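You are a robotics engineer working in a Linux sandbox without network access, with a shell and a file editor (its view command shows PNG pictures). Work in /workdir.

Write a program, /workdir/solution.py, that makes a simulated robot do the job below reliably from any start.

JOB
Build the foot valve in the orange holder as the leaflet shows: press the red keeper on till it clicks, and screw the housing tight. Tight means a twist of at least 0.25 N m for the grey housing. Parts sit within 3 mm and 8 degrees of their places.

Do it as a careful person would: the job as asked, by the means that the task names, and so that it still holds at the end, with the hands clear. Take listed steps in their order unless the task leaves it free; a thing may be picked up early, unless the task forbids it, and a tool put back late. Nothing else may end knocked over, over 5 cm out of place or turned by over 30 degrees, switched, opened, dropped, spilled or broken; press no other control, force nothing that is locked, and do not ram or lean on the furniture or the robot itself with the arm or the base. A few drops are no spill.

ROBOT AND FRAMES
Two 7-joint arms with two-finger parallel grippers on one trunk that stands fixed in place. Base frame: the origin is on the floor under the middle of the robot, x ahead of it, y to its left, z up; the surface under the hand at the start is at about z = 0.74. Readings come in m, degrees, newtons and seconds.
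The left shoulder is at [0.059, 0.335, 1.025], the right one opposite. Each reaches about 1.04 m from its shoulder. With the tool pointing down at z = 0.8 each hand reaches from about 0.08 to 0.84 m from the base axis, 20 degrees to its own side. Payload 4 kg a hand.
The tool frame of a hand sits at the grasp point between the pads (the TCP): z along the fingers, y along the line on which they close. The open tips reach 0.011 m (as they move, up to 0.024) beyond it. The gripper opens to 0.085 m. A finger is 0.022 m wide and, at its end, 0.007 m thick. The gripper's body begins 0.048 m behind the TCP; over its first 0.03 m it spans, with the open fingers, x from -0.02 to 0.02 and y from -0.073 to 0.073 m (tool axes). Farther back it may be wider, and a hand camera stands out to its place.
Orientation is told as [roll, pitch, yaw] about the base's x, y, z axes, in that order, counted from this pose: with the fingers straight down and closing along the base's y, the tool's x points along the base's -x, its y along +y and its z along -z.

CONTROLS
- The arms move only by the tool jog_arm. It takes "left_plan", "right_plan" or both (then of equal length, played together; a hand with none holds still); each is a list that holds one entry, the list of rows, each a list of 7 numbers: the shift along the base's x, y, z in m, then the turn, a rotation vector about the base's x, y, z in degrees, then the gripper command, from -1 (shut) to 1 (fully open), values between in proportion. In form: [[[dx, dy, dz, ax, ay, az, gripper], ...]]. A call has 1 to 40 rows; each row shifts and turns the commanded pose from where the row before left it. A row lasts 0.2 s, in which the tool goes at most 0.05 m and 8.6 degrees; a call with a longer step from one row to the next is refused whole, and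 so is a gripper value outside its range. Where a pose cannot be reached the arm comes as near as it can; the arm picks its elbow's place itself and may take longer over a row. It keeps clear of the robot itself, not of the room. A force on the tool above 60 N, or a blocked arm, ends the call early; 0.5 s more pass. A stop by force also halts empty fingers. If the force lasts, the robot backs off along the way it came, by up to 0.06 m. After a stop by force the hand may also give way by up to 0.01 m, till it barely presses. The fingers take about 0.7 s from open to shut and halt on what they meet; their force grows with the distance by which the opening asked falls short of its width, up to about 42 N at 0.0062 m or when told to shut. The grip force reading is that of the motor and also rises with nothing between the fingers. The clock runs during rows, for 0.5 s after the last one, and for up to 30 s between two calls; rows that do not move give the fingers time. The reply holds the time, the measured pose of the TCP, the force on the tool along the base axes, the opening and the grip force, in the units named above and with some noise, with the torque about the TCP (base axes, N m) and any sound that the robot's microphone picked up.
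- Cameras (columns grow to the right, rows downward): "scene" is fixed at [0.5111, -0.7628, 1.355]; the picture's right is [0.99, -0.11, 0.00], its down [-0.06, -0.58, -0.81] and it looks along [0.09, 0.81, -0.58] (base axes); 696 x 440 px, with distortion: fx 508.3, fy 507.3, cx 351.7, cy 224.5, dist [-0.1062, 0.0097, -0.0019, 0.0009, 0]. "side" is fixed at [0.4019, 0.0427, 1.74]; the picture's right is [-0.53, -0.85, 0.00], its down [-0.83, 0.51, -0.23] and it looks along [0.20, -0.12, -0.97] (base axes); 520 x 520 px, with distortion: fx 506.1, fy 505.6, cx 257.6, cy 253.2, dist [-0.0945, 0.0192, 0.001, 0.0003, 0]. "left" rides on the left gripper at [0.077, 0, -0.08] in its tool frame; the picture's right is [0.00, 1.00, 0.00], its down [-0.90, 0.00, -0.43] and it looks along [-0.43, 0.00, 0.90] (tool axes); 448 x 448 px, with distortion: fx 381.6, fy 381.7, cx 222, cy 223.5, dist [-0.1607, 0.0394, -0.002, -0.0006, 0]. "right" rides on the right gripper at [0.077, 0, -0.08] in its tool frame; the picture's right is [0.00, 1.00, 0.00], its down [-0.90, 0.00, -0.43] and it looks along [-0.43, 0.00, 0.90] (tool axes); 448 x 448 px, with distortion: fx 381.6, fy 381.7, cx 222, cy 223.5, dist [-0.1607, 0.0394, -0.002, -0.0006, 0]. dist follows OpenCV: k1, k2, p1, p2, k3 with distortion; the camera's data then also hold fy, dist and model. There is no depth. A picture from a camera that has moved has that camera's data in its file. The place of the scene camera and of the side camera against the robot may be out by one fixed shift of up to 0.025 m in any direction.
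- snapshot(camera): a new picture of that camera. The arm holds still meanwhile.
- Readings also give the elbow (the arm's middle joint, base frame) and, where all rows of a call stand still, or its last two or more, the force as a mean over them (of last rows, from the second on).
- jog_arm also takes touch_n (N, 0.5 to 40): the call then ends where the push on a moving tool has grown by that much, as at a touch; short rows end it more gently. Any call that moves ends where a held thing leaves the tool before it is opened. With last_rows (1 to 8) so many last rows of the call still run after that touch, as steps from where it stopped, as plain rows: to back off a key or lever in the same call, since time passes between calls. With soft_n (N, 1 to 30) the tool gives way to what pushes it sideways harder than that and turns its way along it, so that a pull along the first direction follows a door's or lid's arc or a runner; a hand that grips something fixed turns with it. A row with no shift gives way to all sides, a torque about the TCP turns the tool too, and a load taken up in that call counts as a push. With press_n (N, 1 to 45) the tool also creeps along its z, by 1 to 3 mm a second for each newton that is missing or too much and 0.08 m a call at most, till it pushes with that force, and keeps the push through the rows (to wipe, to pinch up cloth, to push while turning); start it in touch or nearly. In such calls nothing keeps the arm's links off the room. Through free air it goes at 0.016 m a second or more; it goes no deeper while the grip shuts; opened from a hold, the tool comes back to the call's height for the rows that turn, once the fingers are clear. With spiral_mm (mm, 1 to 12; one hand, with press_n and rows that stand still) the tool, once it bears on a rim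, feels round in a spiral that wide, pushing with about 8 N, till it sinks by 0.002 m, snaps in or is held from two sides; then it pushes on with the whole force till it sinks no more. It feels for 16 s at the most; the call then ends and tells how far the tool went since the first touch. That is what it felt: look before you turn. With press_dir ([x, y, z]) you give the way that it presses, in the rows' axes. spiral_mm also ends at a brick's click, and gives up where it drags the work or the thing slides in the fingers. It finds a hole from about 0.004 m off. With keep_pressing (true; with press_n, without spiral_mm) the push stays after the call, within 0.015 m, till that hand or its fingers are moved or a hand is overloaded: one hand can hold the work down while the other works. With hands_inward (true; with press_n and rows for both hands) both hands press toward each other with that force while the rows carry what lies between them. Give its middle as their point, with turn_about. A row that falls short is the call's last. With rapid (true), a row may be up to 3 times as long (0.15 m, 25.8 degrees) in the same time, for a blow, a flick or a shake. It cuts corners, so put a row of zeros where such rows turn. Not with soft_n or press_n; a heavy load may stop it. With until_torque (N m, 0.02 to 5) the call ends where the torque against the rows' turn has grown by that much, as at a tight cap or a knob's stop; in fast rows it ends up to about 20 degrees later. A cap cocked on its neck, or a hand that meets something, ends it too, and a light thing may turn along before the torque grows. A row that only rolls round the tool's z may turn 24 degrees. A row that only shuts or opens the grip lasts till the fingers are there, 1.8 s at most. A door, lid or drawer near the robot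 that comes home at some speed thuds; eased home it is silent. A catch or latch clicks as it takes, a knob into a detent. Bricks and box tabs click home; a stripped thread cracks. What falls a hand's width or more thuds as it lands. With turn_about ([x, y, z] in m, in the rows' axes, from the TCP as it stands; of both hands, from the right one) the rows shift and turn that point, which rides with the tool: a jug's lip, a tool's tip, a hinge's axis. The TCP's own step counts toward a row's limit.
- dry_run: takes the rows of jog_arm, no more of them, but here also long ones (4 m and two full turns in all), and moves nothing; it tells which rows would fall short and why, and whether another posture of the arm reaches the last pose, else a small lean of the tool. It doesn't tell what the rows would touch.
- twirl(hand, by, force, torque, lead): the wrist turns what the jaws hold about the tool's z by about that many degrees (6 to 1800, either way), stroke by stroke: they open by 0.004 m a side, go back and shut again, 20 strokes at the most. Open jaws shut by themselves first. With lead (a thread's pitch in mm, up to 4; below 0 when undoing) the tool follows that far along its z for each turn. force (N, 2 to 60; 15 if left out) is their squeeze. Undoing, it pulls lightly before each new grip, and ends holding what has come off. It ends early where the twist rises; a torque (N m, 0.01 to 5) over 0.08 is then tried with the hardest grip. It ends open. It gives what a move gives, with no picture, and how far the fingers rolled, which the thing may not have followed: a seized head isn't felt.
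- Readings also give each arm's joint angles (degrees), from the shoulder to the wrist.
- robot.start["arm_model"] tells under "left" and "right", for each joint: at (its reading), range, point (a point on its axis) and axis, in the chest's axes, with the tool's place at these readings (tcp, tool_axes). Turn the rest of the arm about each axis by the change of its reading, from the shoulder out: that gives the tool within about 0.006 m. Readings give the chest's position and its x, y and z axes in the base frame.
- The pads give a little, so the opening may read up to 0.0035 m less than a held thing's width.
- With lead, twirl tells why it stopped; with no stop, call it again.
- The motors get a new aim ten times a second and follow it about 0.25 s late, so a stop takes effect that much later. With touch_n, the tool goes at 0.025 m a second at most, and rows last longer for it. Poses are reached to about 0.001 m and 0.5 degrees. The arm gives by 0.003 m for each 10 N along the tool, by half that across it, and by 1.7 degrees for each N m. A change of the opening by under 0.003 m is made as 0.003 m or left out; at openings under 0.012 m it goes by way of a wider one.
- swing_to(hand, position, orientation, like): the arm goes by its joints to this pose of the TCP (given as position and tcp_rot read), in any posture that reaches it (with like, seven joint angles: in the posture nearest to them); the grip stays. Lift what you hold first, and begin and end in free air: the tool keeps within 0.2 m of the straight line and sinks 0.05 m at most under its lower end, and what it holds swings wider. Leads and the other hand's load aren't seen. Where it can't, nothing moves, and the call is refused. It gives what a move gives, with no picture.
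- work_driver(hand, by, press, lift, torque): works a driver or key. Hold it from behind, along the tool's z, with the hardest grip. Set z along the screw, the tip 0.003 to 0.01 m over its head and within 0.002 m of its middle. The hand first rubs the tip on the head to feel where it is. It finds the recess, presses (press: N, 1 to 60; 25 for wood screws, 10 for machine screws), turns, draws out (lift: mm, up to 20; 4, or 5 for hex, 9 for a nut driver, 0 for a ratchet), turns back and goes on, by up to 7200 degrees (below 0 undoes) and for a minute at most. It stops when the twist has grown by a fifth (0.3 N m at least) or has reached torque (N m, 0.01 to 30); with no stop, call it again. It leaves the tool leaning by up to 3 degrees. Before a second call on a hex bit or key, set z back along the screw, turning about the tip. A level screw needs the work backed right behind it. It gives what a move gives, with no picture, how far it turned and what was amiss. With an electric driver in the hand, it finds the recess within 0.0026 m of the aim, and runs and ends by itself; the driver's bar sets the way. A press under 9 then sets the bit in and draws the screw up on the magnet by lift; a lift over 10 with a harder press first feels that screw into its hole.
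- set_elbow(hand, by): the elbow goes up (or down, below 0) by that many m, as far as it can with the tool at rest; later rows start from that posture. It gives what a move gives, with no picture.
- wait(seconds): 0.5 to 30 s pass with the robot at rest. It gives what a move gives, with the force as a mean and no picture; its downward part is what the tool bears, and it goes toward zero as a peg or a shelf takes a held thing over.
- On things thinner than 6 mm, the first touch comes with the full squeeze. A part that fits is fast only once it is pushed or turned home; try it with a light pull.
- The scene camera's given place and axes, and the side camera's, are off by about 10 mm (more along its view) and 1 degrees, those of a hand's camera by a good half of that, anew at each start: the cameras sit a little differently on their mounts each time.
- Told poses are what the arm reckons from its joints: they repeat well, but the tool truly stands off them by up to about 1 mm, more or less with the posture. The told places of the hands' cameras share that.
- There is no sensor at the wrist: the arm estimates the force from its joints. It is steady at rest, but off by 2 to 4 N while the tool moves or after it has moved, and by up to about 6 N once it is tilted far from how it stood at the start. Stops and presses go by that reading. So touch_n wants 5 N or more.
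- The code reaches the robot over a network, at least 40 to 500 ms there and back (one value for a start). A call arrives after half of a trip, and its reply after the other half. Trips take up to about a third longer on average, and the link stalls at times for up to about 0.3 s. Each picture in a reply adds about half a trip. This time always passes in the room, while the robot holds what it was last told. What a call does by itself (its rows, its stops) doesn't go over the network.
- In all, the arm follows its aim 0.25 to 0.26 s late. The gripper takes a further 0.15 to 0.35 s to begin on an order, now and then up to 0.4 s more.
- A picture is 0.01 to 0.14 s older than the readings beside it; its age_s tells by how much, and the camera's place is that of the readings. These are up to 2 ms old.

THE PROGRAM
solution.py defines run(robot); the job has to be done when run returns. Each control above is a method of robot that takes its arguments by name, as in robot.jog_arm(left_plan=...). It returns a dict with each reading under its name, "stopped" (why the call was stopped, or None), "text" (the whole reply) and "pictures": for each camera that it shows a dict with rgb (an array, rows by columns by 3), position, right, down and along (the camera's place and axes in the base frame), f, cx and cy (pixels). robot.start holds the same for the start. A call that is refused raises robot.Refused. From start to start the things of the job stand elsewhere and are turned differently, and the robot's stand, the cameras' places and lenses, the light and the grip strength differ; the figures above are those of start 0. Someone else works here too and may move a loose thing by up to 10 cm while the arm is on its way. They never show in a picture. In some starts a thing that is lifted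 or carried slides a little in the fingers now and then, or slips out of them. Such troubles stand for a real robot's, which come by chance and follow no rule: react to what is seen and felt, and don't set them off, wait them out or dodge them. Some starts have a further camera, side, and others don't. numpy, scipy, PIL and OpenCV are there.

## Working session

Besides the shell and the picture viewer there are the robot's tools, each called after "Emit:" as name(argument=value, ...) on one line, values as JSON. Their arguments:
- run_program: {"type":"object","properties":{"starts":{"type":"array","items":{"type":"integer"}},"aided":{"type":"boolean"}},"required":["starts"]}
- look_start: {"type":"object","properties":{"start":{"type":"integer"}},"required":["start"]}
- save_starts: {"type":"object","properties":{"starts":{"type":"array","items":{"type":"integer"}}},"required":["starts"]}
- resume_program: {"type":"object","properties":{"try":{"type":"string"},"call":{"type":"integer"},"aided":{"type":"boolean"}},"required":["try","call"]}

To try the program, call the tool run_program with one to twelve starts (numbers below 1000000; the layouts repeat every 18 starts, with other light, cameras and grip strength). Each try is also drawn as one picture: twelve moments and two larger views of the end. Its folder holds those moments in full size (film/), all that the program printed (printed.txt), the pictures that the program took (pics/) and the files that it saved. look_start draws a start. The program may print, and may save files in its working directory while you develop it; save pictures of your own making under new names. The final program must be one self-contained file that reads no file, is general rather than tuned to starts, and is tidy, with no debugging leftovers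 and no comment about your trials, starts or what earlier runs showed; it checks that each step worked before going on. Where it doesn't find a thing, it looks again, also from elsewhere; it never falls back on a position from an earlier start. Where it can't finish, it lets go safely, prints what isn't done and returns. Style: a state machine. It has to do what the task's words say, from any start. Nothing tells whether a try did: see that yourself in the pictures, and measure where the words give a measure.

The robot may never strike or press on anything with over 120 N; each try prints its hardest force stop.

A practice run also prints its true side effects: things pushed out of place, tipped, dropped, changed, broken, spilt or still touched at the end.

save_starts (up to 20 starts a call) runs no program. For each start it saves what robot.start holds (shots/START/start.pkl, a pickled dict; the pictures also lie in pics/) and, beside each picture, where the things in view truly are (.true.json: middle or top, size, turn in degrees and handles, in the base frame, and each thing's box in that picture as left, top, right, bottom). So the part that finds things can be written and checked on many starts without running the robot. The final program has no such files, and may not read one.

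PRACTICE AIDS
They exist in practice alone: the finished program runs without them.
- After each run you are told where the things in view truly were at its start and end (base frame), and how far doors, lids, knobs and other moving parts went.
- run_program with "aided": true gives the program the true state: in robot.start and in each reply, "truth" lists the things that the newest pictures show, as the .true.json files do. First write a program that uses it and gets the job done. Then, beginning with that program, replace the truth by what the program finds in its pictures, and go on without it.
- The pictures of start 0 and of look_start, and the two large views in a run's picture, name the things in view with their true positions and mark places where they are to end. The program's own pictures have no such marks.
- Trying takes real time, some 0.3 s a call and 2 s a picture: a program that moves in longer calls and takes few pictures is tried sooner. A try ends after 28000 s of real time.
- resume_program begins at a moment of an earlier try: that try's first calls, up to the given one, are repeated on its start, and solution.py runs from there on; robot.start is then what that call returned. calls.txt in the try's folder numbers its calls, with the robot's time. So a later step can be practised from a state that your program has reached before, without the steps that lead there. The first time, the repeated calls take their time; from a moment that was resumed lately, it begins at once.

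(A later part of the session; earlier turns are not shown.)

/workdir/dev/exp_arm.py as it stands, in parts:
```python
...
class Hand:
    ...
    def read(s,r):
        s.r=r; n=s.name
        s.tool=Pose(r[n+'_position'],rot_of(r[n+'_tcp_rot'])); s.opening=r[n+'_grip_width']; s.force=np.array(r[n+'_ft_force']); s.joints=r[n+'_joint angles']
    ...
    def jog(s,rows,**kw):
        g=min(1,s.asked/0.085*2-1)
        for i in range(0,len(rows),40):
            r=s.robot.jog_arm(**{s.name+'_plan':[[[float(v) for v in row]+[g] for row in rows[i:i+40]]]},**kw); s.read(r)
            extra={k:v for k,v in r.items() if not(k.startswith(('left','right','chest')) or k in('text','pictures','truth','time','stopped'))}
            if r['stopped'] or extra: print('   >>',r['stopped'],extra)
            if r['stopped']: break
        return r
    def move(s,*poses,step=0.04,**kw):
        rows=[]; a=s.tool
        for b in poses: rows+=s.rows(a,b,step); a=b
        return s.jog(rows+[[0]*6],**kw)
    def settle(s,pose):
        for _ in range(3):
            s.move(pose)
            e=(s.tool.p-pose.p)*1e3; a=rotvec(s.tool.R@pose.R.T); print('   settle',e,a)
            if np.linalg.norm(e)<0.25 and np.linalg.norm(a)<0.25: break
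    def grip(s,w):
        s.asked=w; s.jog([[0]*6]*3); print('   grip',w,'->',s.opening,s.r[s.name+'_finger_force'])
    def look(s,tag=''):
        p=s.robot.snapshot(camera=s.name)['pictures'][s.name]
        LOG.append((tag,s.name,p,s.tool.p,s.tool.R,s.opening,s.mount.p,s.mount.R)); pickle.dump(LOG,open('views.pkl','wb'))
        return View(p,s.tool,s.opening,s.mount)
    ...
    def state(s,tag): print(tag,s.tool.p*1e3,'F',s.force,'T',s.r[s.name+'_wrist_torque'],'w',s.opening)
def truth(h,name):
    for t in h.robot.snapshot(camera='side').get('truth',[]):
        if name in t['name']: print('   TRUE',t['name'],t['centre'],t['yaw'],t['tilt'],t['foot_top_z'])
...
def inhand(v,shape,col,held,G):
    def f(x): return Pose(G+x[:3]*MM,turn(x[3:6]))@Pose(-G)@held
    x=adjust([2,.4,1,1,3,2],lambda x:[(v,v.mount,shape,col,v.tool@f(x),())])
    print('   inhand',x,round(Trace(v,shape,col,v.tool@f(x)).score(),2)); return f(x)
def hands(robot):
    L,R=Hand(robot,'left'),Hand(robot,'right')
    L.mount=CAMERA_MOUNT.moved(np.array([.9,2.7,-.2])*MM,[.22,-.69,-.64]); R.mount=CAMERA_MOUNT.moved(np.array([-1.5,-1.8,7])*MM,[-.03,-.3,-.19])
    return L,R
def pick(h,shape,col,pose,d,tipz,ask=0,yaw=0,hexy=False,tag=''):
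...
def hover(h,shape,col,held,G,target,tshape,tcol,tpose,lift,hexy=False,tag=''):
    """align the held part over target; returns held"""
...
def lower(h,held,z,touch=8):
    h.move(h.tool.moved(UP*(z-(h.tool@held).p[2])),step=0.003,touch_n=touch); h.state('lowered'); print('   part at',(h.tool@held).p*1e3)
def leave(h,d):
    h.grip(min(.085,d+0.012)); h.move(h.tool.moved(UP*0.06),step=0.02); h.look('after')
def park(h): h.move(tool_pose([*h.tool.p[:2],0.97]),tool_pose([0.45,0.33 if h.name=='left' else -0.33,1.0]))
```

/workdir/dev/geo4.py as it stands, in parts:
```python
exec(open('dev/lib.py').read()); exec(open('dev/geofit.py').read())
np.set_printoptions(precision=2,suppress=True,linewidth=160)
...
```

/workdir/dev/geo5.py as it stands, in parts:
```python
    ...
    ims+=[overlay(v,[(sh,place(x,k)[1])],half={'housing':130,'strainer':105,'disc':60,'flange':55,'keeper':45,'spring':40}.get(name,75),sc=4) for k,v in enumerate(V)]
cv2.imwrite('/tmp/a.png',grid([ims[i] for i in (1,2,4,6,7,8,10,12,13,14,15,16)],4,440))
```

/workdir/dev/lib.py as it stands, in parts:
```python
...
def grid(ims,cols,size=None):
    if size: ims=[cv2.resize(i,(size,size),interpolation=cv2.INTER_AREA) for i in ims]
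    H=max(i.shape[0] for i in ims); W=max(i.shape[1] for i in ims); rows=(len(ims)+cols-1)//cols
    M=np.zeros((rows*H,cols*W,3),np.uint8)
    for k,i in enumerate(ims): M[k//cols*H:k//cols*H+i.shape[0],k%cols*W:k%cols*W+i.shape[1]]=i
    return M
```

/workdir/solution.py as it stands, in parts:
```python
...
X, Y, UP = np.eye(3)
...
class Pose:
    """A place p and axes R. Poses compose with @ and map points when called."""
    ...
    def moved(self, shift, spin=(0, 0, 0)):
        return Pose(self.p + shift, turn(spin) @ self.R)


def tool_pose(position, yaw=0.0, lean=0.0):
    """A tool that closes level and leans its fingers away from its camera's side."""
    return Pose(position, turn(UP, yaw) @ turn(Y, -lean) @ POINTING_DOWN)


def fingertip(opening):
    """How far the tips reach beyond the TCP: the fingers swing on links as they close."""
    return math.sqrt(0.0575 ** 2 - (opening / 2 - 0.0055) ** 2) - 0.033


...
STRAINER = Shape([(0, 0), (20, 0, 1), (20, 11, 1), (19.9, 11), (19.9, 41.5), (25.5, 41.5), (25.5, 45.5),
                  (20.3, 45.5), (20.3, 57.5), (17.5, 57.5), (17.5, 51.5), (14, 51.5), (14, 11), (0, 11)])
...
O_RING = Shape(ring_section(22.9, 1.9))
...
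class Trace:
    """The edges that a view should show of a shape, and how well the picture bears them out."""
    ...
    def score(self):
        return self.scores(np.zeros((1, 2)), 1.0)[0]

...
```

```bash
cd /workdir; grep -v '^   settle' runs/005_start3/printed.txt | cut -c1-170 | head -84; grep settle runs/005_start3/printed.txt | head -24; cat > dev/showlog.py <<'EOF'
exec(open('dev/lib.py').read())
L=pickle.load(open(sys.argv[1]+'/views.pkl','rb')); sel=sys.argv[2].split(',') if len(sys.argv)>2 else ['']
ims=[]
for k,(tag,h,p,tp,tR,w,mp,mR) in enumerate(L):
    if any((s.isdigit() and int(s)==k) or (not s.isdigit() and s in tag) for s in sel):
        i=np.ascontiguousarray(p['rgb'][60:400,52:392,::-1][::-1,::-1]); cv2.putText(i,f'{k} {tag}',(3,14),0,.5,(0,0,255),1); ims.append(i)
cv2.imwrite('/tmp/a.png',grid(ims,5))
print(len(L),len(ims))
EOF
python3 dev/showlog.py runs/005_start3 3,9,14,15,20,21,26,27,31,32,33,35,4,28,10
```

```text
   loc strainer [585.79 196.2  740.  ] 2.8 0.95
   loc strainer [585.95 196.09 740.  ] 2.4 0.89
   grip 0 -> 0.0408 33.0
lifted [585.7 195.3 949.8] F [-0.2  0.  -3.4] T [-0.13, -0.31, -0.06] w 0.0408
   inhand [0.1  0.25 1.32 0.08 0.12 0.81] 0.89
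   target [567.85  50.77 749.47] [ 0.35  0.77 -0.53 -0.17] off [-0.9  -0.57 24.61]
   inhand [-0.05  0.03  0.07  0.04  0.01  0.15] 0.89
   target [567.93  50.43 748.97] [ 0.08 -0.33 -0.5   0.07] off [ 0.31 -0.26 26.04]
lowered [567.4  50.6 819.5] F [-0.9  2.   2.5] T [-0.3, -0.21, 0.09] w 0.0408
   part at [568.06  50.49 748.51]
   grip 0.052000000000000005 -> 0.052 0.1
   TRUE blue strainer [0.568, 0.05, 0.779] -30.0 0 [0.75, 0.808]
   loc placed [567.69  50.6  749.61] 0.1 0.95
   loc seat [ 501.95 -214.15  740.  ] 0.0 0.99
   loc seat [ 501.84 -214.06  740.  ] 0.0 0.88
   grip 0 -> 0.006 30.9
lifted [ 501.3 -213.9  950.7] F [ 1.5  0.2 -0.7] T [-0.05, 0.13, -0.09] w 0.006
   inhand [ 0.19 -0.04  0.21 -0.11 -0.69  0.  ] 0.97
   target [567.09  50.21 749.48] [-0.61 -0.39 -0.52  0.  ] off [ 1.94  0.24 71.7 ]
   inhand [-0.03 -0.03  0.05 -0.05  0.01 -0.08] 0.97
   target [566.87  50.12 749.17] [-0.21 -0.09 -0.32  0.  ] off [-0.39  0.6  72.38]
lowered [568.   49.6 853. ] F [0.6 1.9 2.9] T [-0.34, 0.2, 0.08] w 0.006
   part at [567.28  49.81 801.94]
   grip 0.024 -> 0.024 0.1
   TRUE stemmed seat [0.568, 0.05, 0.826] 126.0 0 [0.802, 0.85]
   loc placed [567.38  49.95 801.77] 0.1 0.94
   loc disc [693.16 212.57 759.  ] -0.0 1.06
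   loc disc [692.99 212.66 759.  ] -0.0 0.86
   grip 0.028 -> 0.0313 9.6
lifted [692.5 212.4 949.8] F [-0.3  1.2  0. ] T [-0.26, -0.21, 0.06] w 0.0313
   inhand [-0.98  0.23  0.77 -0.16  2.82  0.05] 0.81
   target [568.09  50.43 801.69] [0.71 0.48 0.19 0.  ] off [ 0.9   0.24 56.86]
   inhand [-0.27  0.05  0.41 -0.22 -0.23  0.03] 0.8
   target [568.4   50.16 801.77] [ 0.31 -0.27  0.08 -0.  ] off [ 0.51  0.32 57.44]
lowered [566.5  50.9 837.8] F [ 0.5  0.9 -1.2] T [-0.32, -0.18, 0.02] w 0.0313
   part at [568.27  51.18 815.11]
   grip 0.044 -> 0.0435 0.0
   TRUE rubber disc [0.568, 0.051, 0.816] -92.0 0 [0.814, 0.819]
   loc flange [648.5  -84.92 759.  ] -0.0 1.03
   loc flange [648.33 -84.78 759.  ] -0.0 1.04
   grip 0 -> 0.0136 32.9
lifted [648.8 -85.  950.3] F [ 2.4  2.2 -1.1] T [-0.25, 0.26, -0.1] w 0.0136
   inhand [0.31 0.03 0.28 0.02 0.4  0.01] 1.07
   target [567.44  50.2  749.7 ] [-0.25 -0.4  -0.3  -0.  ] off [  0.39   0.58 108.73]
   inhand [-0.02  0.01  0.06  0.05 -0.05  0.  ] 1.07
   target [567.44  50.16 749.52] [ 0.01 -0.04 -0.18  0.  ] off [  0.21  -0.68 109.95]
lowered [569.3  49.6 847.2] F [-0.2  0.4  4.7] T [-0.35, 0.11, 0.0] w 0.0136
   part at [568.41  49.43 818.47]
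   grip 0.026000000000000002 -> 0.0257 0.1
   TRUE brass flange [0.569, 0.049, 0.824] -126.0 0 [0.819, 0.829]
   loc spring [ 614.08 -277.37  740.  ] 0.0 0.9
   loc spring [ 613.93 -277.43  740.  ] 0.0 0.81
   grip 0.009 -> 0.0124 18.9
lifted [ 613.9 -277.2  950.5] F [ 2.   0.3 -2.5] T [0.14, 0.34, -0.19] w 0.0124
   inhand [-0.22  0.02  0.85  0.05 -0.24 -0.01] 0.57
   target [567.62  49.99 749.78] [-0.07 -0.61 -0.22  0.  ] off [  0.07   1.12 109.38]
   inhand [-0.56  0.08  0.65  0.01 -0.28 -0.02] 0.56
   target [567.68  50.12 749.43] [ 0.06  0.13 -0.35 -0.  ] off [  0.36   0.17 108.77]
lowered [567.3  49.3 856.7] F [2.7 1.8 2.7] T [-0.27, 0.44, 0.08] w 0.0124
   part at [568.14  49.49 827.4 ]
   grip 0.024 -> 0.0245 0.1
   TRUE steel spring [0.568, 0.049, 0.836] 52.0 0 [0.829, 0.844]
   loc keeper [ 581.56 -173.28  759.  ] 0.0 1.3
   loc keeper [ 581.36 -173.46  759.  ] 0.0 1.11
   grip 0 -> 0.0177 32.3
lifted [ 582.1 -173.2  951.1] F [ 1.4  1.9 -1.8] T [-0.22, 0.07, -0.18] w 0.0177
   inhand [-1.24  0.07  1.64 -0.08 -0.47  0.02] 1.03
   target [567.65  49.9  749.59] [-0.04 -0.7  -0.41 -0.  ] off [  1.58   0.92 107.56]
   inhand [-0.68 -0.03  0.82 -0.07 -0.61  0.  ] 1.01
   target [567.88  49.9  749.35] [ 0.23  0.   -0.24 -0.  ] off [ -0.25  -0.13 108.96]
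   >> stopped in row 8 (right hand): the force on the tool changed by as much as was asked; the commanded pose now lies on the row's line, as far along as the tool got {'
lowered [568.1  50.2 868.9] F [ 1.1  0.2 -0.6] T [-0.07, 0.05, 0.1] w 0.0177
   part at [569.02  50.21 843.12]
push [568.   50.2 868.8] F [1.1 0.2 0.7] T [-0.05, 0.07, 0.1] w 0.0177
push [568.2  50.3 868.7] F [ 0.6 -0.2  3.7] T [-0.05, 0.07, 0.1] w 0.0177
push [568.3  50.5 868.7] F [ 0.2 -0.4  4.9] T [-0.06, 0.06, 0.1] w 0.0177
push [568.3  50.6 868.6] F [ 0.8 -0.1  7.6] T [-0.04, 0.03, 0.11] w 0.0177
push [568.4  50.7 868.6] F [ 0.1 -0.4  9.9] T [-0.09, 0.04, 0.12] w 0.0177
push [568.4  50.7 868.6] F [ 0.6 -0.1 11.1] T [-0.09, 0.04, 0.12] w 0.0177
push [568.4  50.8 868.7] F [-0.1 -0.6 14. ] T [-0.12, 0.05, 0.12] w 0.0177
push [568.4  50.9 868.7] F [-0.4 -0.9 15.3] T [-0.12, 0.06, 0.13] w 0.0177
back [568.4  50.9 868.8] F [1.2 0.5 8.4] T [-0.09, 0.02, 0.12] w 0.0177
   grip 0.03 -> 0.0296 0.1
   TRUE red keeper [0.569, 0.051, 0.851] -125.0 0 [0.846, 0.856]
   settle [ 0.21 -0.3  -0.16] [0.  0.  0.1]
   settle [ 0.21 -0.3   0.04] [ 0.   0.  -0.5]
   settle [ 0.21 -0.4  -0.06] [0.  0.  0.1]
   settle [0.85 0.09 0.1 ] [ 0.2  -0.11  0.2 ]
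   settle [ 0.35  0.09 -0.5 ] [-0.09  0.3  -0.3 ]
   settle [-0.35 -0.11  0.4 ] [ 0.1 -0.   0.1]
   settle [ 0.25 -0.   -0.72] [ 0.03  0.12 -0.04]
   settle [ 0.15 -0.2   0.18] [ 0.03  0.12 -0.04]
   settle [ 0.15 -0.1   0.08] [-0.38 -0.17 -0.04]
   settle [-0.39  0.54  0.2 ] [0. 0. 0.]
   settle [ 0.31 -0.26 -0.5 ] [0. 0. 0.]
   settle [-0.49  0.34  0.7 ] [0. 0. 0.]
   settle [ 0.15 -0.55 -0.05] [-0.1 -0.4 -0. ]
   settle [0.35 0.25 0.55] [0.3 0.  0. ]
   settle [ 0.25  0.35 -0.65] [0.  0.3 0. ]
   settle [-0.15 -0.17 -0.1 ] [ 0.1  0.2 -0. ]
   settle [-0.35  0.13  0.  ] [-0.3 -0.1  0. ]
   settle [ 1.35 -0.27 -0.1 ] [ 0.1  0.3 -0. ]
   settle [-0.9   0.45 -0.01] [-0.19  0.01  0.1 ]
   settle [ 0.2  -0.55  0.29] [-0.19 -0.09  0.  ]
   settle [-0.7   0.05  0.09] [ 0.51 -0.09 -0.  ]
   settle [ 0.71 -0.2   0.1 ] [0. 0. 0.]
   settle [-0.39  1.    0.  ] [0. 0. 0.]
   settle [ 0.51 -0.1   0.  ] [0. 0. 0.]
37 15
```

View /tmp/a.png

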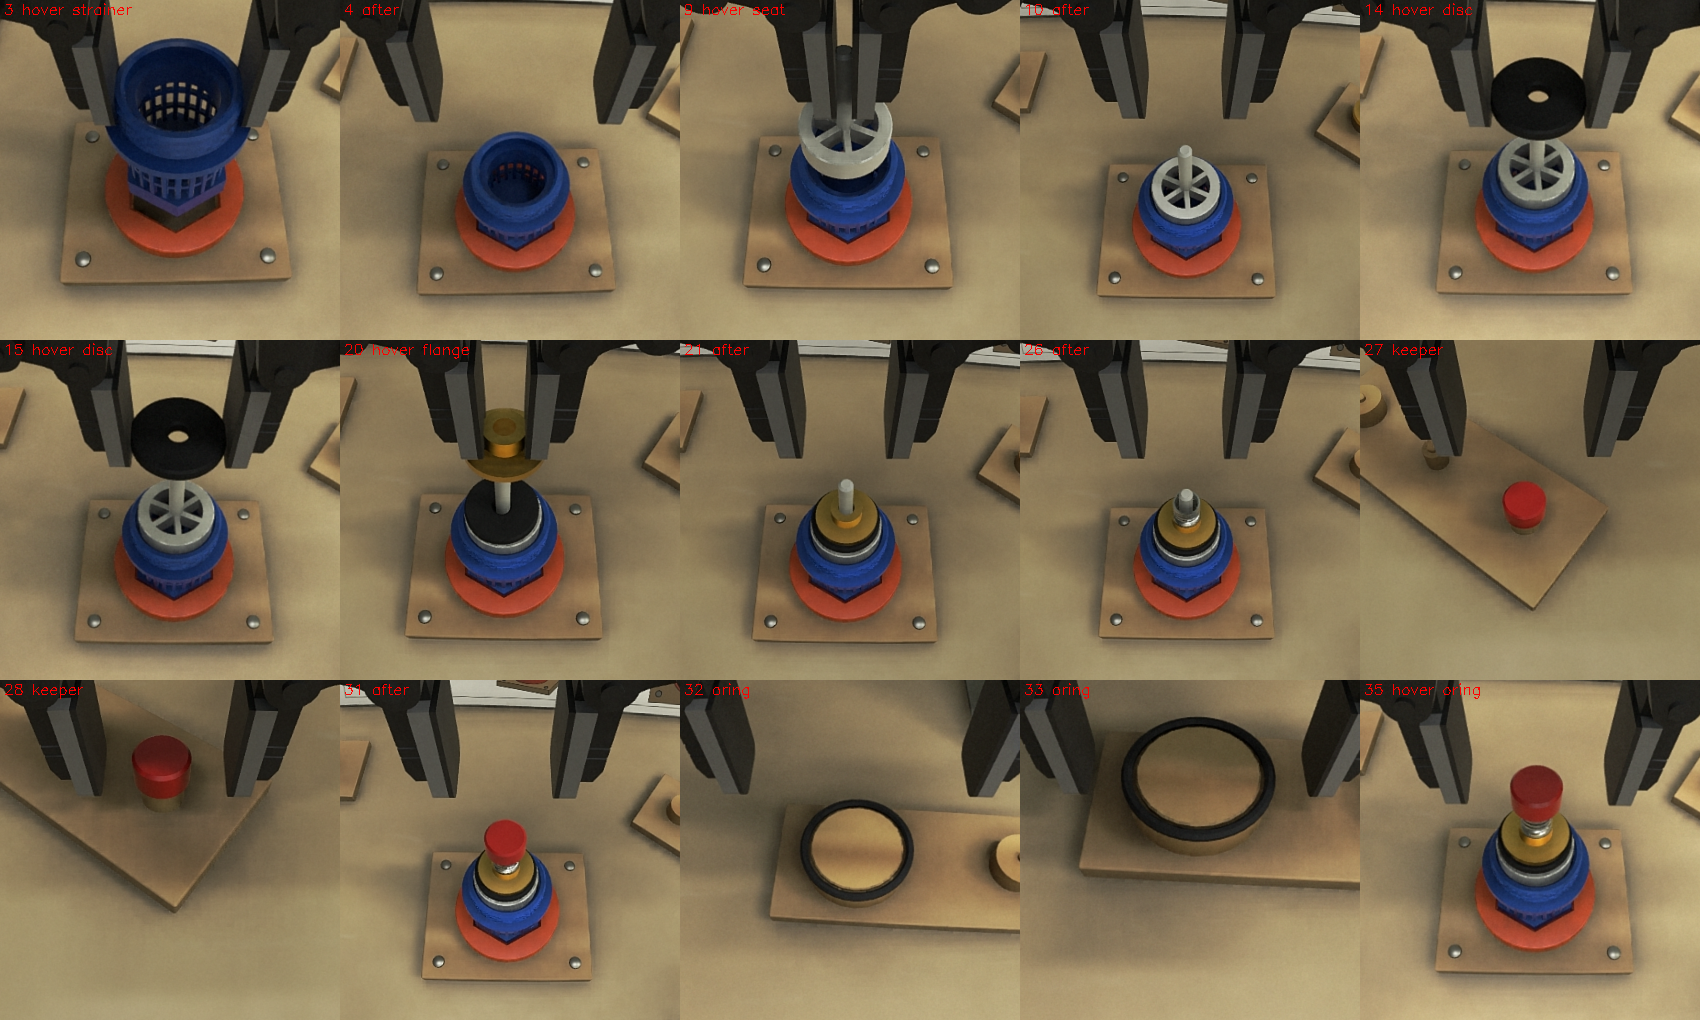

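```bash
cd /workdir; grep -n snapshot runs/005_start3/calls.txt | tail -12; cat > dev/e2.py <<'EOF'
def run(robot):
    L,R=hands(robot); S=Pose([.5677,.05,.75])
    # positioning scatter with exact bookkeeping
    R.asked=0.0; R.grip(0)
    p0=R.tool.p.copy(); acc=np.zeros(3); rng=np.random.default_rng(0)
    for k in range(10):
        d=rng.normal(size=3)*(0.0004 if k%2 else 0.004); acc+=d
        R.jog([[*d,0,0,0]]+[[0]*6]*(k%3)); print('scatter',d*1e3,(R.tool.p-p0-acc)*1e3)
    for k in range(3): R.jog([[0]*6]); print('still',(R.tool.p-p0-acc)*1e3)
    R.move(tool_pose([.568,.0503,.856+.024+.008])); R.state('above')
    R.jog([[0,0,-.002,0,0,0]]*8,touch_n=6); R.state('touch'); R.look('touch keeper')
    for n in (15,25,35,45):
        r=R.jog([[0]*6]*8,press_n=n); R.state(f'press {n}'); print(r['text'][:300] if 'click' in r['text'] else '')
        if 'click' in r['text']: print(r['text']); break
    R.move(R.tool.moved(UP*.06)); R.look('after press'); truth(R,'keeper'); park(R)
    for w in (0.085,0.05,0.0):
        R.grip(w); R.move(tool_pose([.45,-.33,.74+fingertip(w)+.006])); R.state('near')
        R.jog([[0,0,-.001,0,0,0]]*14,touch_n=6); R.state('table'); print('  tip',R.tool.p[2]-.74,fingertip(w)); R.look('table'); R.jog([[0,0,.02,0,0,0]])
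    park(R)
    for tipz,ask in ((-0.004,0.046),(-0.004,0.043),(-0.004,0.0)):
        held=pick(L,O_RING,'black',Pose([.698,.287,.759]),0.0496,tipz,ask=ask,tag='oring')
        v=L.look('lifted ring'); inhand(v,O_RING,'black',held,np.array([0,0,.017]))
        if Trace(v,O_RING,'black',v.tool@held).score()>.4: break
    held=hover(L,O_RING,'black',held,np.array([0,0,.017]),.8495,STRAINER,'blue',S,0.01,tag='hover oring')
    lower(L,held,0.801); L.look('low'); leave(L,0.05); truth(L,'ring'); park(L)
EOF
cat dev/p0*.py dev/p1*.py dev/p2*.py dev/p3*.py dev/exp_arm.py dev/e2.py > solution.py
```

```text
138:138 162.1 s snapshot
142:142 165.4 s snapshot
150:150 175.6 s snapshot
154:154 178.7 s snapshot
170:170 198.9 s snapshot
171:171 199.1 s snapshot
174:174 205.7 s snapshot
178:178 209.0 s snapshot
186:186 219.0 s snapshot
189:189 221.1 s snapshot
196:196 232.4 s snapshot
197:197 232.6 s snapshot
```

Emit:
resume_program(try="005_start3", call=169, aided=true)

```text
start 3: the program ran to its end; ended at 303 s after 90 calls; force stops 0; side effects: none; picture: runs/006_start3/film.png
truly, at the start (base frame, m): blue strainer middle [0.586, 0.196, 0.769], turned -28.0 degrees; stemmed seat middle [0.503, -0.214, 0.764], turned 127.0 degrees; rubber disc middle [0.694, 0.212, 0.761], turned -93.0 degrees; brass flange middle [0.65, -0.085, 0.764], turned -127.0 degrees; steel spring middle [0.615, -0.278, 0.747], turned 53.0 degrees; black o-ring middle [0.698, 0.287, 0.761], turned -93.0 degrees; red keeper middle [0.584, -0.173, 0.764], turned -127.0 degrees; grey housing middle [0.442, -0.075, 0.766], turned -173.0 degrees; long bobbin strip middle [0.617, -0.129, 0.751], turned -127.0 degrees; short bobbin strip middle [0.696, 0.25, 0.751],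 turned -93.0 degrees; foot valve leaflet middle [0.86, 0.003, 0.873], turned -92.0 degrees
truly, at the end (base frame, m): blue strainer middle [0.568, 0.05, 0.779], turned -30.0 degrees; stemmed seat middle [0.568, 0.05, 0.826], turned 122.0 degrees; rubber disc middle [0.568, 0.05, 0.816], turned -95.0 degrees; brass flange middle [0.568, 0.05, 0.824], turned -128.0 degrees; steel spring middle [0.567, 0.05, 0.836], turned 49.0 degrees; black o-ring middle [0.698, 0.287, 0.761], turned -91.0 degrees; red keeper middle [0.568, 0.05, 0.85], turned -126.0 degrees; grey housing middle [0.442, -0.075, 0.766], turned -173.0 degrees; short bobbin strip middle [0.698, 0.251, 0.751], turned -90.0 degrees; long bobbin strip middle [0.616, -0.129, 0.751], turned -127.0 degrees
ring [696.98 288.02 759.  ] -0.0 1.18
   settle [-0.58 -0.52  0.54] [ 0.2 -0.3 -0.3]
   settle [ 0.12  0.38 -0.56] [-0.1  0.1  0.2]
   settle [0.42 0.68 1.04] [-0.1  0.  -0.3]
   loc oring [696.92 288.31 759.  ] -0.0 0.94
   grip 0.043 -> 0.0485 16.0
   >> stopped in row 4 (left hand): the held thing left the tool; the commanded pose is now the measured one {'stopped in row 4 (left hand)': 'the held thing left the tool; the commanded pose is now the measured one'}
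lifted [696.9 287.8 950.6] F [-0.3  1.2 -2.1] T [-0.29, -0.45, 0.11] w 0.0428
   inhand [ 1.01  0.28  0.07 -0.15 -0.57  0.04] 0.1
   loc oring [696.8  288.43 759.  ] 0.0 1.14
   settle [ 0.3  -0.23 -0.86] [-0.1  0.2  0.2]
   settle [ 0.6  -0.03  1.04] [ 0.1 -0.1 -0.1]
   settle [-0.4  -0.53 -0.16] [ 0.1 -0.  -0.1]
   loc oring [696.78 288.88 759.  ] 0.0 0.91
   grip 0.0 -> 0.0485 32.6
   >> stopped in row 4 (left hand): the held thing left the tool; the commanded pose is now the measured one {'stopped in row 4 (left hand)': 'the held thing left the tool; the commanded pose is now the measured one'}
lifted [696.7 288.1 950.5] F [ 0.4  2.2 -0.9] T [-0.42, -0.18, 0.05] w 0.0
   inhand [ 0.19 -0.04 -0.03  0.01  0.01  0.  ] 0.05
   settle [1.18 0.53 1.4 ] [ 0.2 -0.   0.1]
   settle [1.08 0.43 1.4 ] [ 0.2 -0.1  0.1]
   settle [0.48 0.03 1.8 ] [-0.2 -0.2  0.2]
   inhand [ 0.26  0.    0.07  0.   -0.34 -0.  ] 0.11
   target [568.01  50.25 749.85] [ 0.31  0.25 -0.15 -0.  ] off [ -0.03  -0.27 111.37]
   settle [0.01 0.19 1.53] [-0.2  -0.24  0.1 ]
   settle [0.21 0.09 1.43] [-0.3  -0.04 -0.3 ]
   settle [ 0.31 -0.51  1.43] [ 0.4   0.06 -0.2 ]
   inhand [-0.22 -0.02 -0.   -0.02  0.   -0.  ] 0.12
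   target [568.16  50.1  749.62] [ 0.14 -0.15 -0.23 -0.  ] off [  0.37  -0.26 111.31]
   settle [ 0.27 -0.16  0.  ] [-0.  -0.1  0. ]
   settle [ 0.27 -0.16  0.  ] [-0.  -0.1  0. ]
   settle [ 0.07 -0.06  0.  ] [-0.2 -0.2  0. ]
   >> stopped in row 3 (left hand): the force on the tool changed by as much as was asked; the commanded pose now lies on the row's line, as far along as the tool got {'stopped in row 3 (left hand)': "the force on the tool changed by as much as was asked; the commanded pose now lies on the row's line, as far along as the tool got"}
lowered [568.1  49.9 878.6] F [-0.9  1.3  1.3] T [-0.35, -0.26, 0.07] w 0.0
   part at [568.29  50.01 861.23]
   grip 0.062 -> 0.0621 0.1
   TRUE steel spring [0.567, 0.05, 0.836] 49.0 0 [0.829, 0.844]
   TRUE black o-ring [0.698, 0.287, 0.761] -91.0 0 [0.759, 0.762]
```

```bash
cd /workdir; grep -v '^   settle' runs/006_start3/printed.txt | cut -c1-200 | head -48; python3 dev/showlog.py runs/006_start3 1,2,4,6,7,9,10,12,13,0
```

```text
   grip 0 -> 0.0 26.5
scatter [ 0.5  -0.53  2.56] [ 0.4  -0.27 -0.06]
scatter [ 0.04 -0.21  0.14] [ 0.26 -0.16 -0.41]
scatter [ 5.22  3.79 -2.81] [-0.06 -0.25 -0.79]
scatter [-0.51 -0.25  0.02] [ 0.45  0.   -0.41]
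scatter [-9.3  -0.88 -4.98] [-0.15 -1.22  0.08]
scatter [-0.29 -0.22 -0.13] [ 0.04 -0.9  -0.3 ]
scatter [ 1.65  4.17 -0.51] [-0.31 -0.67 -0.78]
scatter [ 0.55 -0.27  0.14] [ 0.35  0.09 -0.12]
scatter [ 3.61  0.38 -2.97] [ 0.33 -0.58 -0.15]
scatter [-0.37 -0.18  0.09] [ 0.7  -0.4  -0.04]
still [ 0.7  -0.4  -0.14]
still [ 0.7  -0.5  -0.14]
still [ 0.7  -0.4  -0.14]
above [567.3  50.7 888.2] F [ 4.   1.  -0.8] T [-0.09, 0.51, -0.05] w 0.0
   >> stopped in row 8 (right hand): the force on the tool changed by as much as was asked; the commanded pose now lies on the row's line, as far along as the tool got {'stopped in row 8 (right hand)'
touch [567.8  50.5 879. ] F [1.  1.4 0.1] T [-0.33, -0.08, -0.11] w 0.0
press 15 [568.   50.9 878.5] F [-0.5 -1.2 15.4] T [-0.29, 0.14, -0.09] w 0.0

   >> None {'heard': 'snap'}
press 25 [568.4  50.9 877.9] F [-1.8 -3.1 24.2] T [-0.26, 0.21, -0.08] w 0.0

press 35 [569.4  51.7 877.8] F [-3.6 -4.4 34.9] T [-0.37, 0.32, -0.12] w 0.0

press 45 [569.7  52.  877.8] F [-4.9 -5.8 45.2] T [-0.41, 0.47, -0.15] w 0.0

   TRUE red keeper [0.567, 0.05, 0.85] -126.0 0 [0.845, 0.855]
   grip 0.085 -> 0.0852 0.0
near [ 450.1 -329.2  756.9] F [-0.2  0.9 -0.6] T [0.05, 0.0, -0.18] w 0.0852
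   >> stopped in row 11 (right hand): the force on the tool changed by as much as was asked; the commanded pose now lies on the row's line, as far along as the tool got {'stopped in row 11 (right hand
table [ 450.5 -329.5  750.6] F [1.1 1.6 0.9] T [-0.18, 0.13, -0.03] w 0.0852
  tip 0.010600000000000054 0.011014202253363622
   grip 0.05 -> 0.0503 0.1
near [ 450.7 -329.9  767.1] F [1.4 1.2 0.7] T [-0.28, 0.17, 0.01] w 0.0503
   >> stopped in row 11 (right hand): the force on the tool changed by as much as was asked; the commanded pose now lies on the row's line, as far along as the tool got {'stopped in row 11 (right hand
table [ 450.  -330.7  760.7] F [ 2.3  2.1 -0.5] T [-0.32, 0.3, -0.05] w 0.0503
  tip 0.02070000000000005 0.021092513345194082
   grip 0.0 -> 0.0 27.0
near [ 449.4 -330.1  770.7] F [ 2.3  1.6 -0.9] T [-0.2, 0.28, 0.19] w 0.0
   >> stopped in row 10 (right hand): the force on the tool changed by as much as was asked; the commanded pose now lies on the row's line, as far along as the tool got {'stopped in row 10 (right hand
table [ 449.9 -330.3  763.7] F [ 1.7  1.4 -0.2] T [-0.16, 0.15, 0.1] w 0.0
  tip 0.023700000000000054 0.02423635208501674
   loc oring [696.89 287.58 759.  ] -0.0 1.18
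   loc oring [696.26 287.76 759.  ] 0.0 0.96
   grip 0.046 -> 0.0488 7.8
   >> stopped in row 4 (left hand): the held thing left the tool; the commanded pose is now the measured one {'stopped in row 4 (left hand)': 'the held thing left the tool; the commanded pose is now t
lifted [696.9 287.5 950. ] F [ 0.8  0.8 -0.6] T [-0.2, -0.04, 0.11] w 0.0456
   inhand [ 1.12  0.44 -0.82 -0.07 -0.69  0.13] 0.14
18 10
```

View /tmp/a.png

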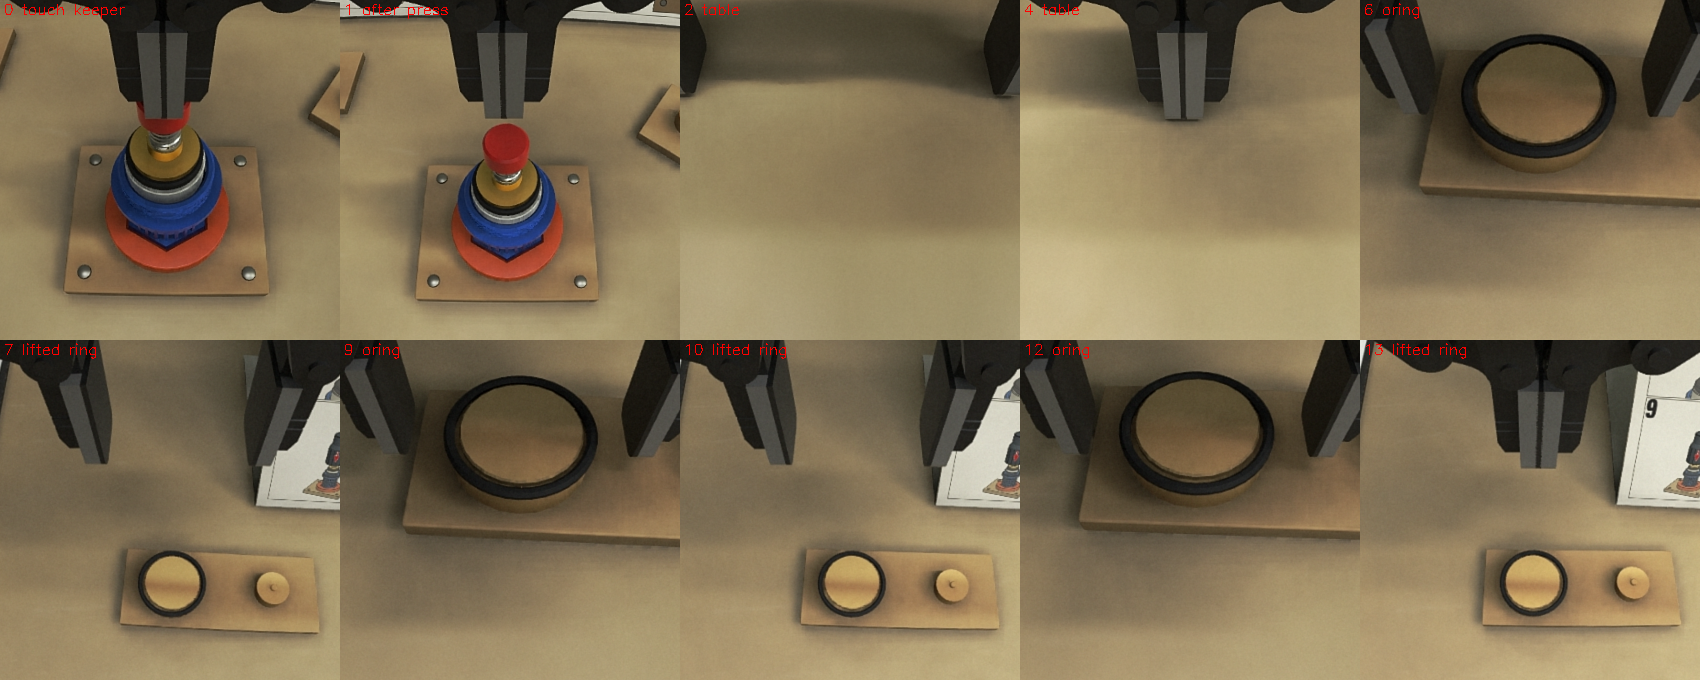

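```bash
cd /workdir; cat > dev/e3.py <<'EOF'
def run(robot):
    L,R=hands(robot); S=Pose([.5677,.05,.75])
    R.grip(0); R.move(tool_pose([.568,.0503,.856+.024+.008])); R.jog([[0,0,-.002,0,0,0]]*8,touch_n=6); R.jog([[0]*6]*8,press_n=28); R.move(R.tool.moved(UP*.06)); park(R)
    L.asked=.065; P=Pose([.697,.2877,.759])
    L.move(tool_pose([.697,.2877,.95]),tool_pose([.697,.2877,.82]))
    for tipz in (0.003,0.002,0.001,0.0,-0.001,-0.006):
        L.settle(tool_pose([.697,.2877,.759+tipz+0.0208])); L.state(f'tipz {tipz}')
        for w in (0.050,0.046,0.042): 
            L.grip(w)
            if w==0.046: L.look(f'ring {tipz}')
        L.grip(0.062); truth(L,'o-ring')
    for tipz,ask in ((0.0005,0.046),(0.0005,0.048),(-0.002,0.049)):
        L.settle(tool_pose([.697,.2877,.759+tipz+0.0208])); L.state(f'tipz {tipz}'); L.grip(ask)
        for k in range(4): L.jog([[0,0,.002,0,0,0],[0]*6]); L.state('up')
        L.look('lifted'); truth(L,'o-ring'); truth(L,'short')
        L.jog([[0,0,-.002,0,0,0]]*4); L.grip(0.062)
EOF
cat dev/p0*.py dev/p1*.py dev/p2*.py dev/p3*.py dev/exp_arm.py dev/e3.py > solution.py
```

```text
(no output)
```

Emit:
resume_program(try="005_start3", call=169, aided=true)

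```text
start 3: the program ran to its end; ended at 301 s after 98 calls; force stops 0; side effects: none; picture: runs/007_start3/film.png
truly, at the start (base frame, m): blue strainer middle [0.586, 0.196, 0.769], turned -28.0 degrees; stemmed seat middle [0.503, -0.214, 0.764], turned 127.0 degrees; rubber disc middle [0.694, 0.212, 0.761], turned -93.0 degrees; brass flange middle [0.65, -0.085, 0.764], turned -127.0 degrees; steel spring middle [0.615, -0.278, 0.747], turned 53.0 degrees; black o-ring middle [0.698, 0.287, 0.761], turned -93.0 degrees; red keeper middle [0.584, -0.173, 0.764], turned -127.0 degrees; grey housing middle [0.442, -0.075, 0.766], turned -173.0 degrees; long bobbin strip middle [0.617, -0.129, 0.751], turned -127.0 degrees; short bobbin strip middle [0.696, 0.25, 0.751], turned -93.0 degrees; foot valve leaflet middle [0.86, 0.003, 0.873], turned -92.0 degrees
truly, at the end (base frame, m): blue strainer middle [0.568, 0.05, 0.779], turned -30.0 degrees; stemmed seat middle [0.569, 0.051, 0.826], turned 123.0 degrees; rubber disc middle [0.569, 0.051, 0.816], turned -95.0 degrees; brass flange middle [0.569, 0.051, 0.824], turned -127.0 degrees; steel spring middle [0.568, 0.05, 0.836], turned 52.0 degrees; black o-ring middle [0.7, 0.297, 0.76], turned -96.0 degrees; red keeper middle [0.569, 0.051, 0.85], turned -126.0 degrees; grey housing middle [0.442, -0.075, 0.766], turned -173.0 degrees; short bobbin strip middle [0.696, 0.25, 0.751], turned -93.0 degrees; foot valve leaflet middle [0.86, 0.003, 0.873], turned -92.0 degrees; clipboard middle [0.878, 0.58, 0.749], turned -84.0 degrees; long bobbin strip middle [0.616, -0.129, 0.751], turned -127.0 degrees
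9, -0.33, 0.1] w 0.0615
   grip 0.05 -> 0.0496 0.1
   grip 0.046 -> 0.0485 7.7
   grip 0.042 -> 0.0485 18.6
   grip 0.062 -> 0.0624 0.1
   TRUE black o-ring [0.698, 0.287, 0.761] -91.0 0 [0.759, 0.762]
   settle [ 0.6 -0.1 -0.3] [0. 0. 0.]
   settle [-0.3  0.9 -0.1] [0. 0. 0.]
   settle [-0.1 -0.8 -0.3] [0. 0. 0.]
tipz 0.0005 [696.9 286.9 780. ] F [-1.3  0.7 -1.9] T [-0.2, -0.44, 0.19] w 0.0624
   grip 0.046 -> 0.0485 4.3
   >> stopped in row 2 (left hand): the held thing left the tool; the commanded pose is now the measured one {'stopped in row 2 (left hand)': 'the held thing left the tool; the commanded pose is now the measured one'}
up [697.3 286.7 783.6] F [ 0.6  2.3 -0.7] T [-0.31, -0.15, -0.06] w 0.0464
up [697.  286.8 785.7] F [ 0.5 -0.1 -0.6] T [0.0, -0.2, 0.0] w 0.0464
up [697.2 286.8 788.1] F [-0.2 -0.1  0.6] T [-0.28, -0.17, -0.02] w 0.0464
up [697.2 286.8 790. ] F [-0.4 -0.4 -0.8] T [-0.15, -0.29, -0.07] w 0.0464
   TRUE black o-ring [0.699, 0.288, 0.761] -89.0 0 [0.759, 0.762]
   TRUE short bobbin strip [0.696, 0.25, 0.751] -93.0 0 [0.74, 0.762]
   grip 0.062 -> 0.0624 0.0
   settle [0.3 0.5 0.1] [ 0.2 -0.1  0. ]
   settle [-0.7 -0.3  0. ] [-0.2  0.3  0. ]
   settle [0.4 0.1 0.4] [-0.2 -0.1 -0. ]
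tipz 0.0005 [697.4 287.8 780.7] F [-0.1  1.7 -0.7] T [-0.44, -0.17, -0.04] w 0.0624
   grip 0.048 -> 0.0485 0.0
up [697.7 288.  782.7] F [ 0.4  0.4 -0.6] T [-0.23, -0.18, 0.11] w 0.0485
up [697.7 288.  784.7] F [ 0.4  0.8 -0.5] T [-0.36, -0.05, -0.12] w 0.0485
up [697.5 287.8 787. ] F [-1.3  0.3  0.8] T [-0.34, -0.33, -0.03] w 0.0485
up [697.4 288.1 788.7] F [ 0.9  0.  -1.4] T [-0.27, 0.1, -0.05] w 0.0485
   TRUE black o-ring [0.702, 0.295, 0.761] -93.0 23 [0.747, 0.775]
   TRUE short bobbin strip [0.696, 0.25, 0.751] -93.0 0 [0.74, 0.762]
   grip 0.062 -> 0.0624 0.2
   settle [-0.1 -0.7  0.1] [-0.2 -0.1 -0. ]
   settle [-0.1  0.9  0.3] [ 0.5 -0.1  0. ]
   settle [0.1 0.1 0.1] [-0.2 -0.1  0.1]
tipz -0.002 [697.1 287.8 777.9] F [ 0.   1.7 -0.8] T [-0.45, -0.17, -0.06] w 0.0624
   grip 0.049 -> 0.0496 0.1
up [697.2 287.4 780.3] F [-0.1  0.5 -1.5] T [-0.16, -0.4, 0.16] w 0.0496
up [697.2 287.4 782.1] F [0.4 0.2 0.6] T [-0.23, -0.23, 0.05] w 0.0496
up [696.9 287.3 784.2] F [ 0.6  1.3 -0.5] T [-0.39, -0.07, -0.01] w 0.0496
up [697.1 287.7 786.3] F [ 0.7  0.3 -0.2] T [-0.11, -0.1, 0.06] w 0.0496
   TRUE black o-ring [0.701, 0.296, 0.76] -94.0 24 [0.746, 0.773]
   TRUE short bobbin strip [0.696, 0.25, 0.751] -93.0 0 [0.74, 0.762]
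   grip 0.062 -> 0.0624 0.0
```

```bash
cd /workdir; grep -v '^   settle' runs/007_start3/printed.txt | cut -c1-100 | head -36; python3 dev/showlog.py runs/007_start3
```

```text
   grip 0 -> 0.0 26.5
   >> stopped in row 8 (right hand): the force on the tool changed by as much as was asked; the comm
   >> None {'heard': 'snap'}
tipz 0.003 [697.  287.7 783.1] F [-0.1  0.9 -1.7] T [-0.21, -0.45, -0.07] w 0.0656
   grip 0.05 -> 0.0496 0.1
   grip 0.046 -> 0.0461 0.4
   grip 0.042 -> 0.042 1.4
   grip 0.062 -> 0.0621 0.0
   TRUE black o-ring [0.698, 0.288, 0.761] -92.0 0 [0.759, 0.762]
tipz 0.002 [697.7 288.3 782.6] F [ 0.  -2.1 -1.4] T [0.33, -0.22, 0.09] w 0.0621
   grip 0.05 -> 0.05 0.1
   grip 0.046 -> 0.0464 0.3
   grip 0.042 -> 0.0423 1.2
   grip 0.062 -> 0.0624 0.0
   TRUE black o-ring [0.698, 0.289, 0.761] -92.0 0 [0.759, 0.762]
tipz 0.001 [697.4 288.6 781.5] F [-1.7  0.6 -1.7] T [-0.18, -0.61, 0.02] w 0.0624
   grip 0.05 -> 0.0503 0.1
   grip 0.046 -> 0.0485 5.3
   grip 0.042 -> 0.0485 18.0
   grip 0.062 -> 0.0615 0.0
   TRUE black o-ring [0.698, 0.288, 0.761] -91.0 0 [0.759, 0.762]
tipz 0.0 [696.9 288.4 779.9] F [-1.  -0.2 -0.1] T [-0.26, -0.42, 0.06] w 0.0615
   grip 0.05 -> 0.0496 0.2
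   grip 0.046 -> 0.0485 7.8
   grip 0.042 -> 0.0485 18.6
   grip 0.062 -> 0.0615 0.0
   TRUE black o-ring [0.698, 0.287, 0.761] -91.0 0 [0.759, 0.762]
tipz -0.001 [697.3 287.9 778.8] F [-2.1  0.  -1.5] T [-0.22, -0.54, 0.08] w 0.0615
   grip 0.05 -> 0.0496 0.0
   grip 0.046 -> 0.0485 7.7
   grip 0.042 -> 0.0485 19.1
   grip 0.062 -> 0.0615 0.0
   TRUE black o-ring [0.698, 0.287, 0.761] -91.0 0 [0.759, 0.762]
tipz -0.006 [697.1 287.6 774. ] F [-1.   1.6 -0.2] T [-0.29, -0.33, 0.1] w 0.0615
   grip 0.05 -> 0.0496 0.1
   grip 0.046 -> 0.0485 7.7
9 9
```

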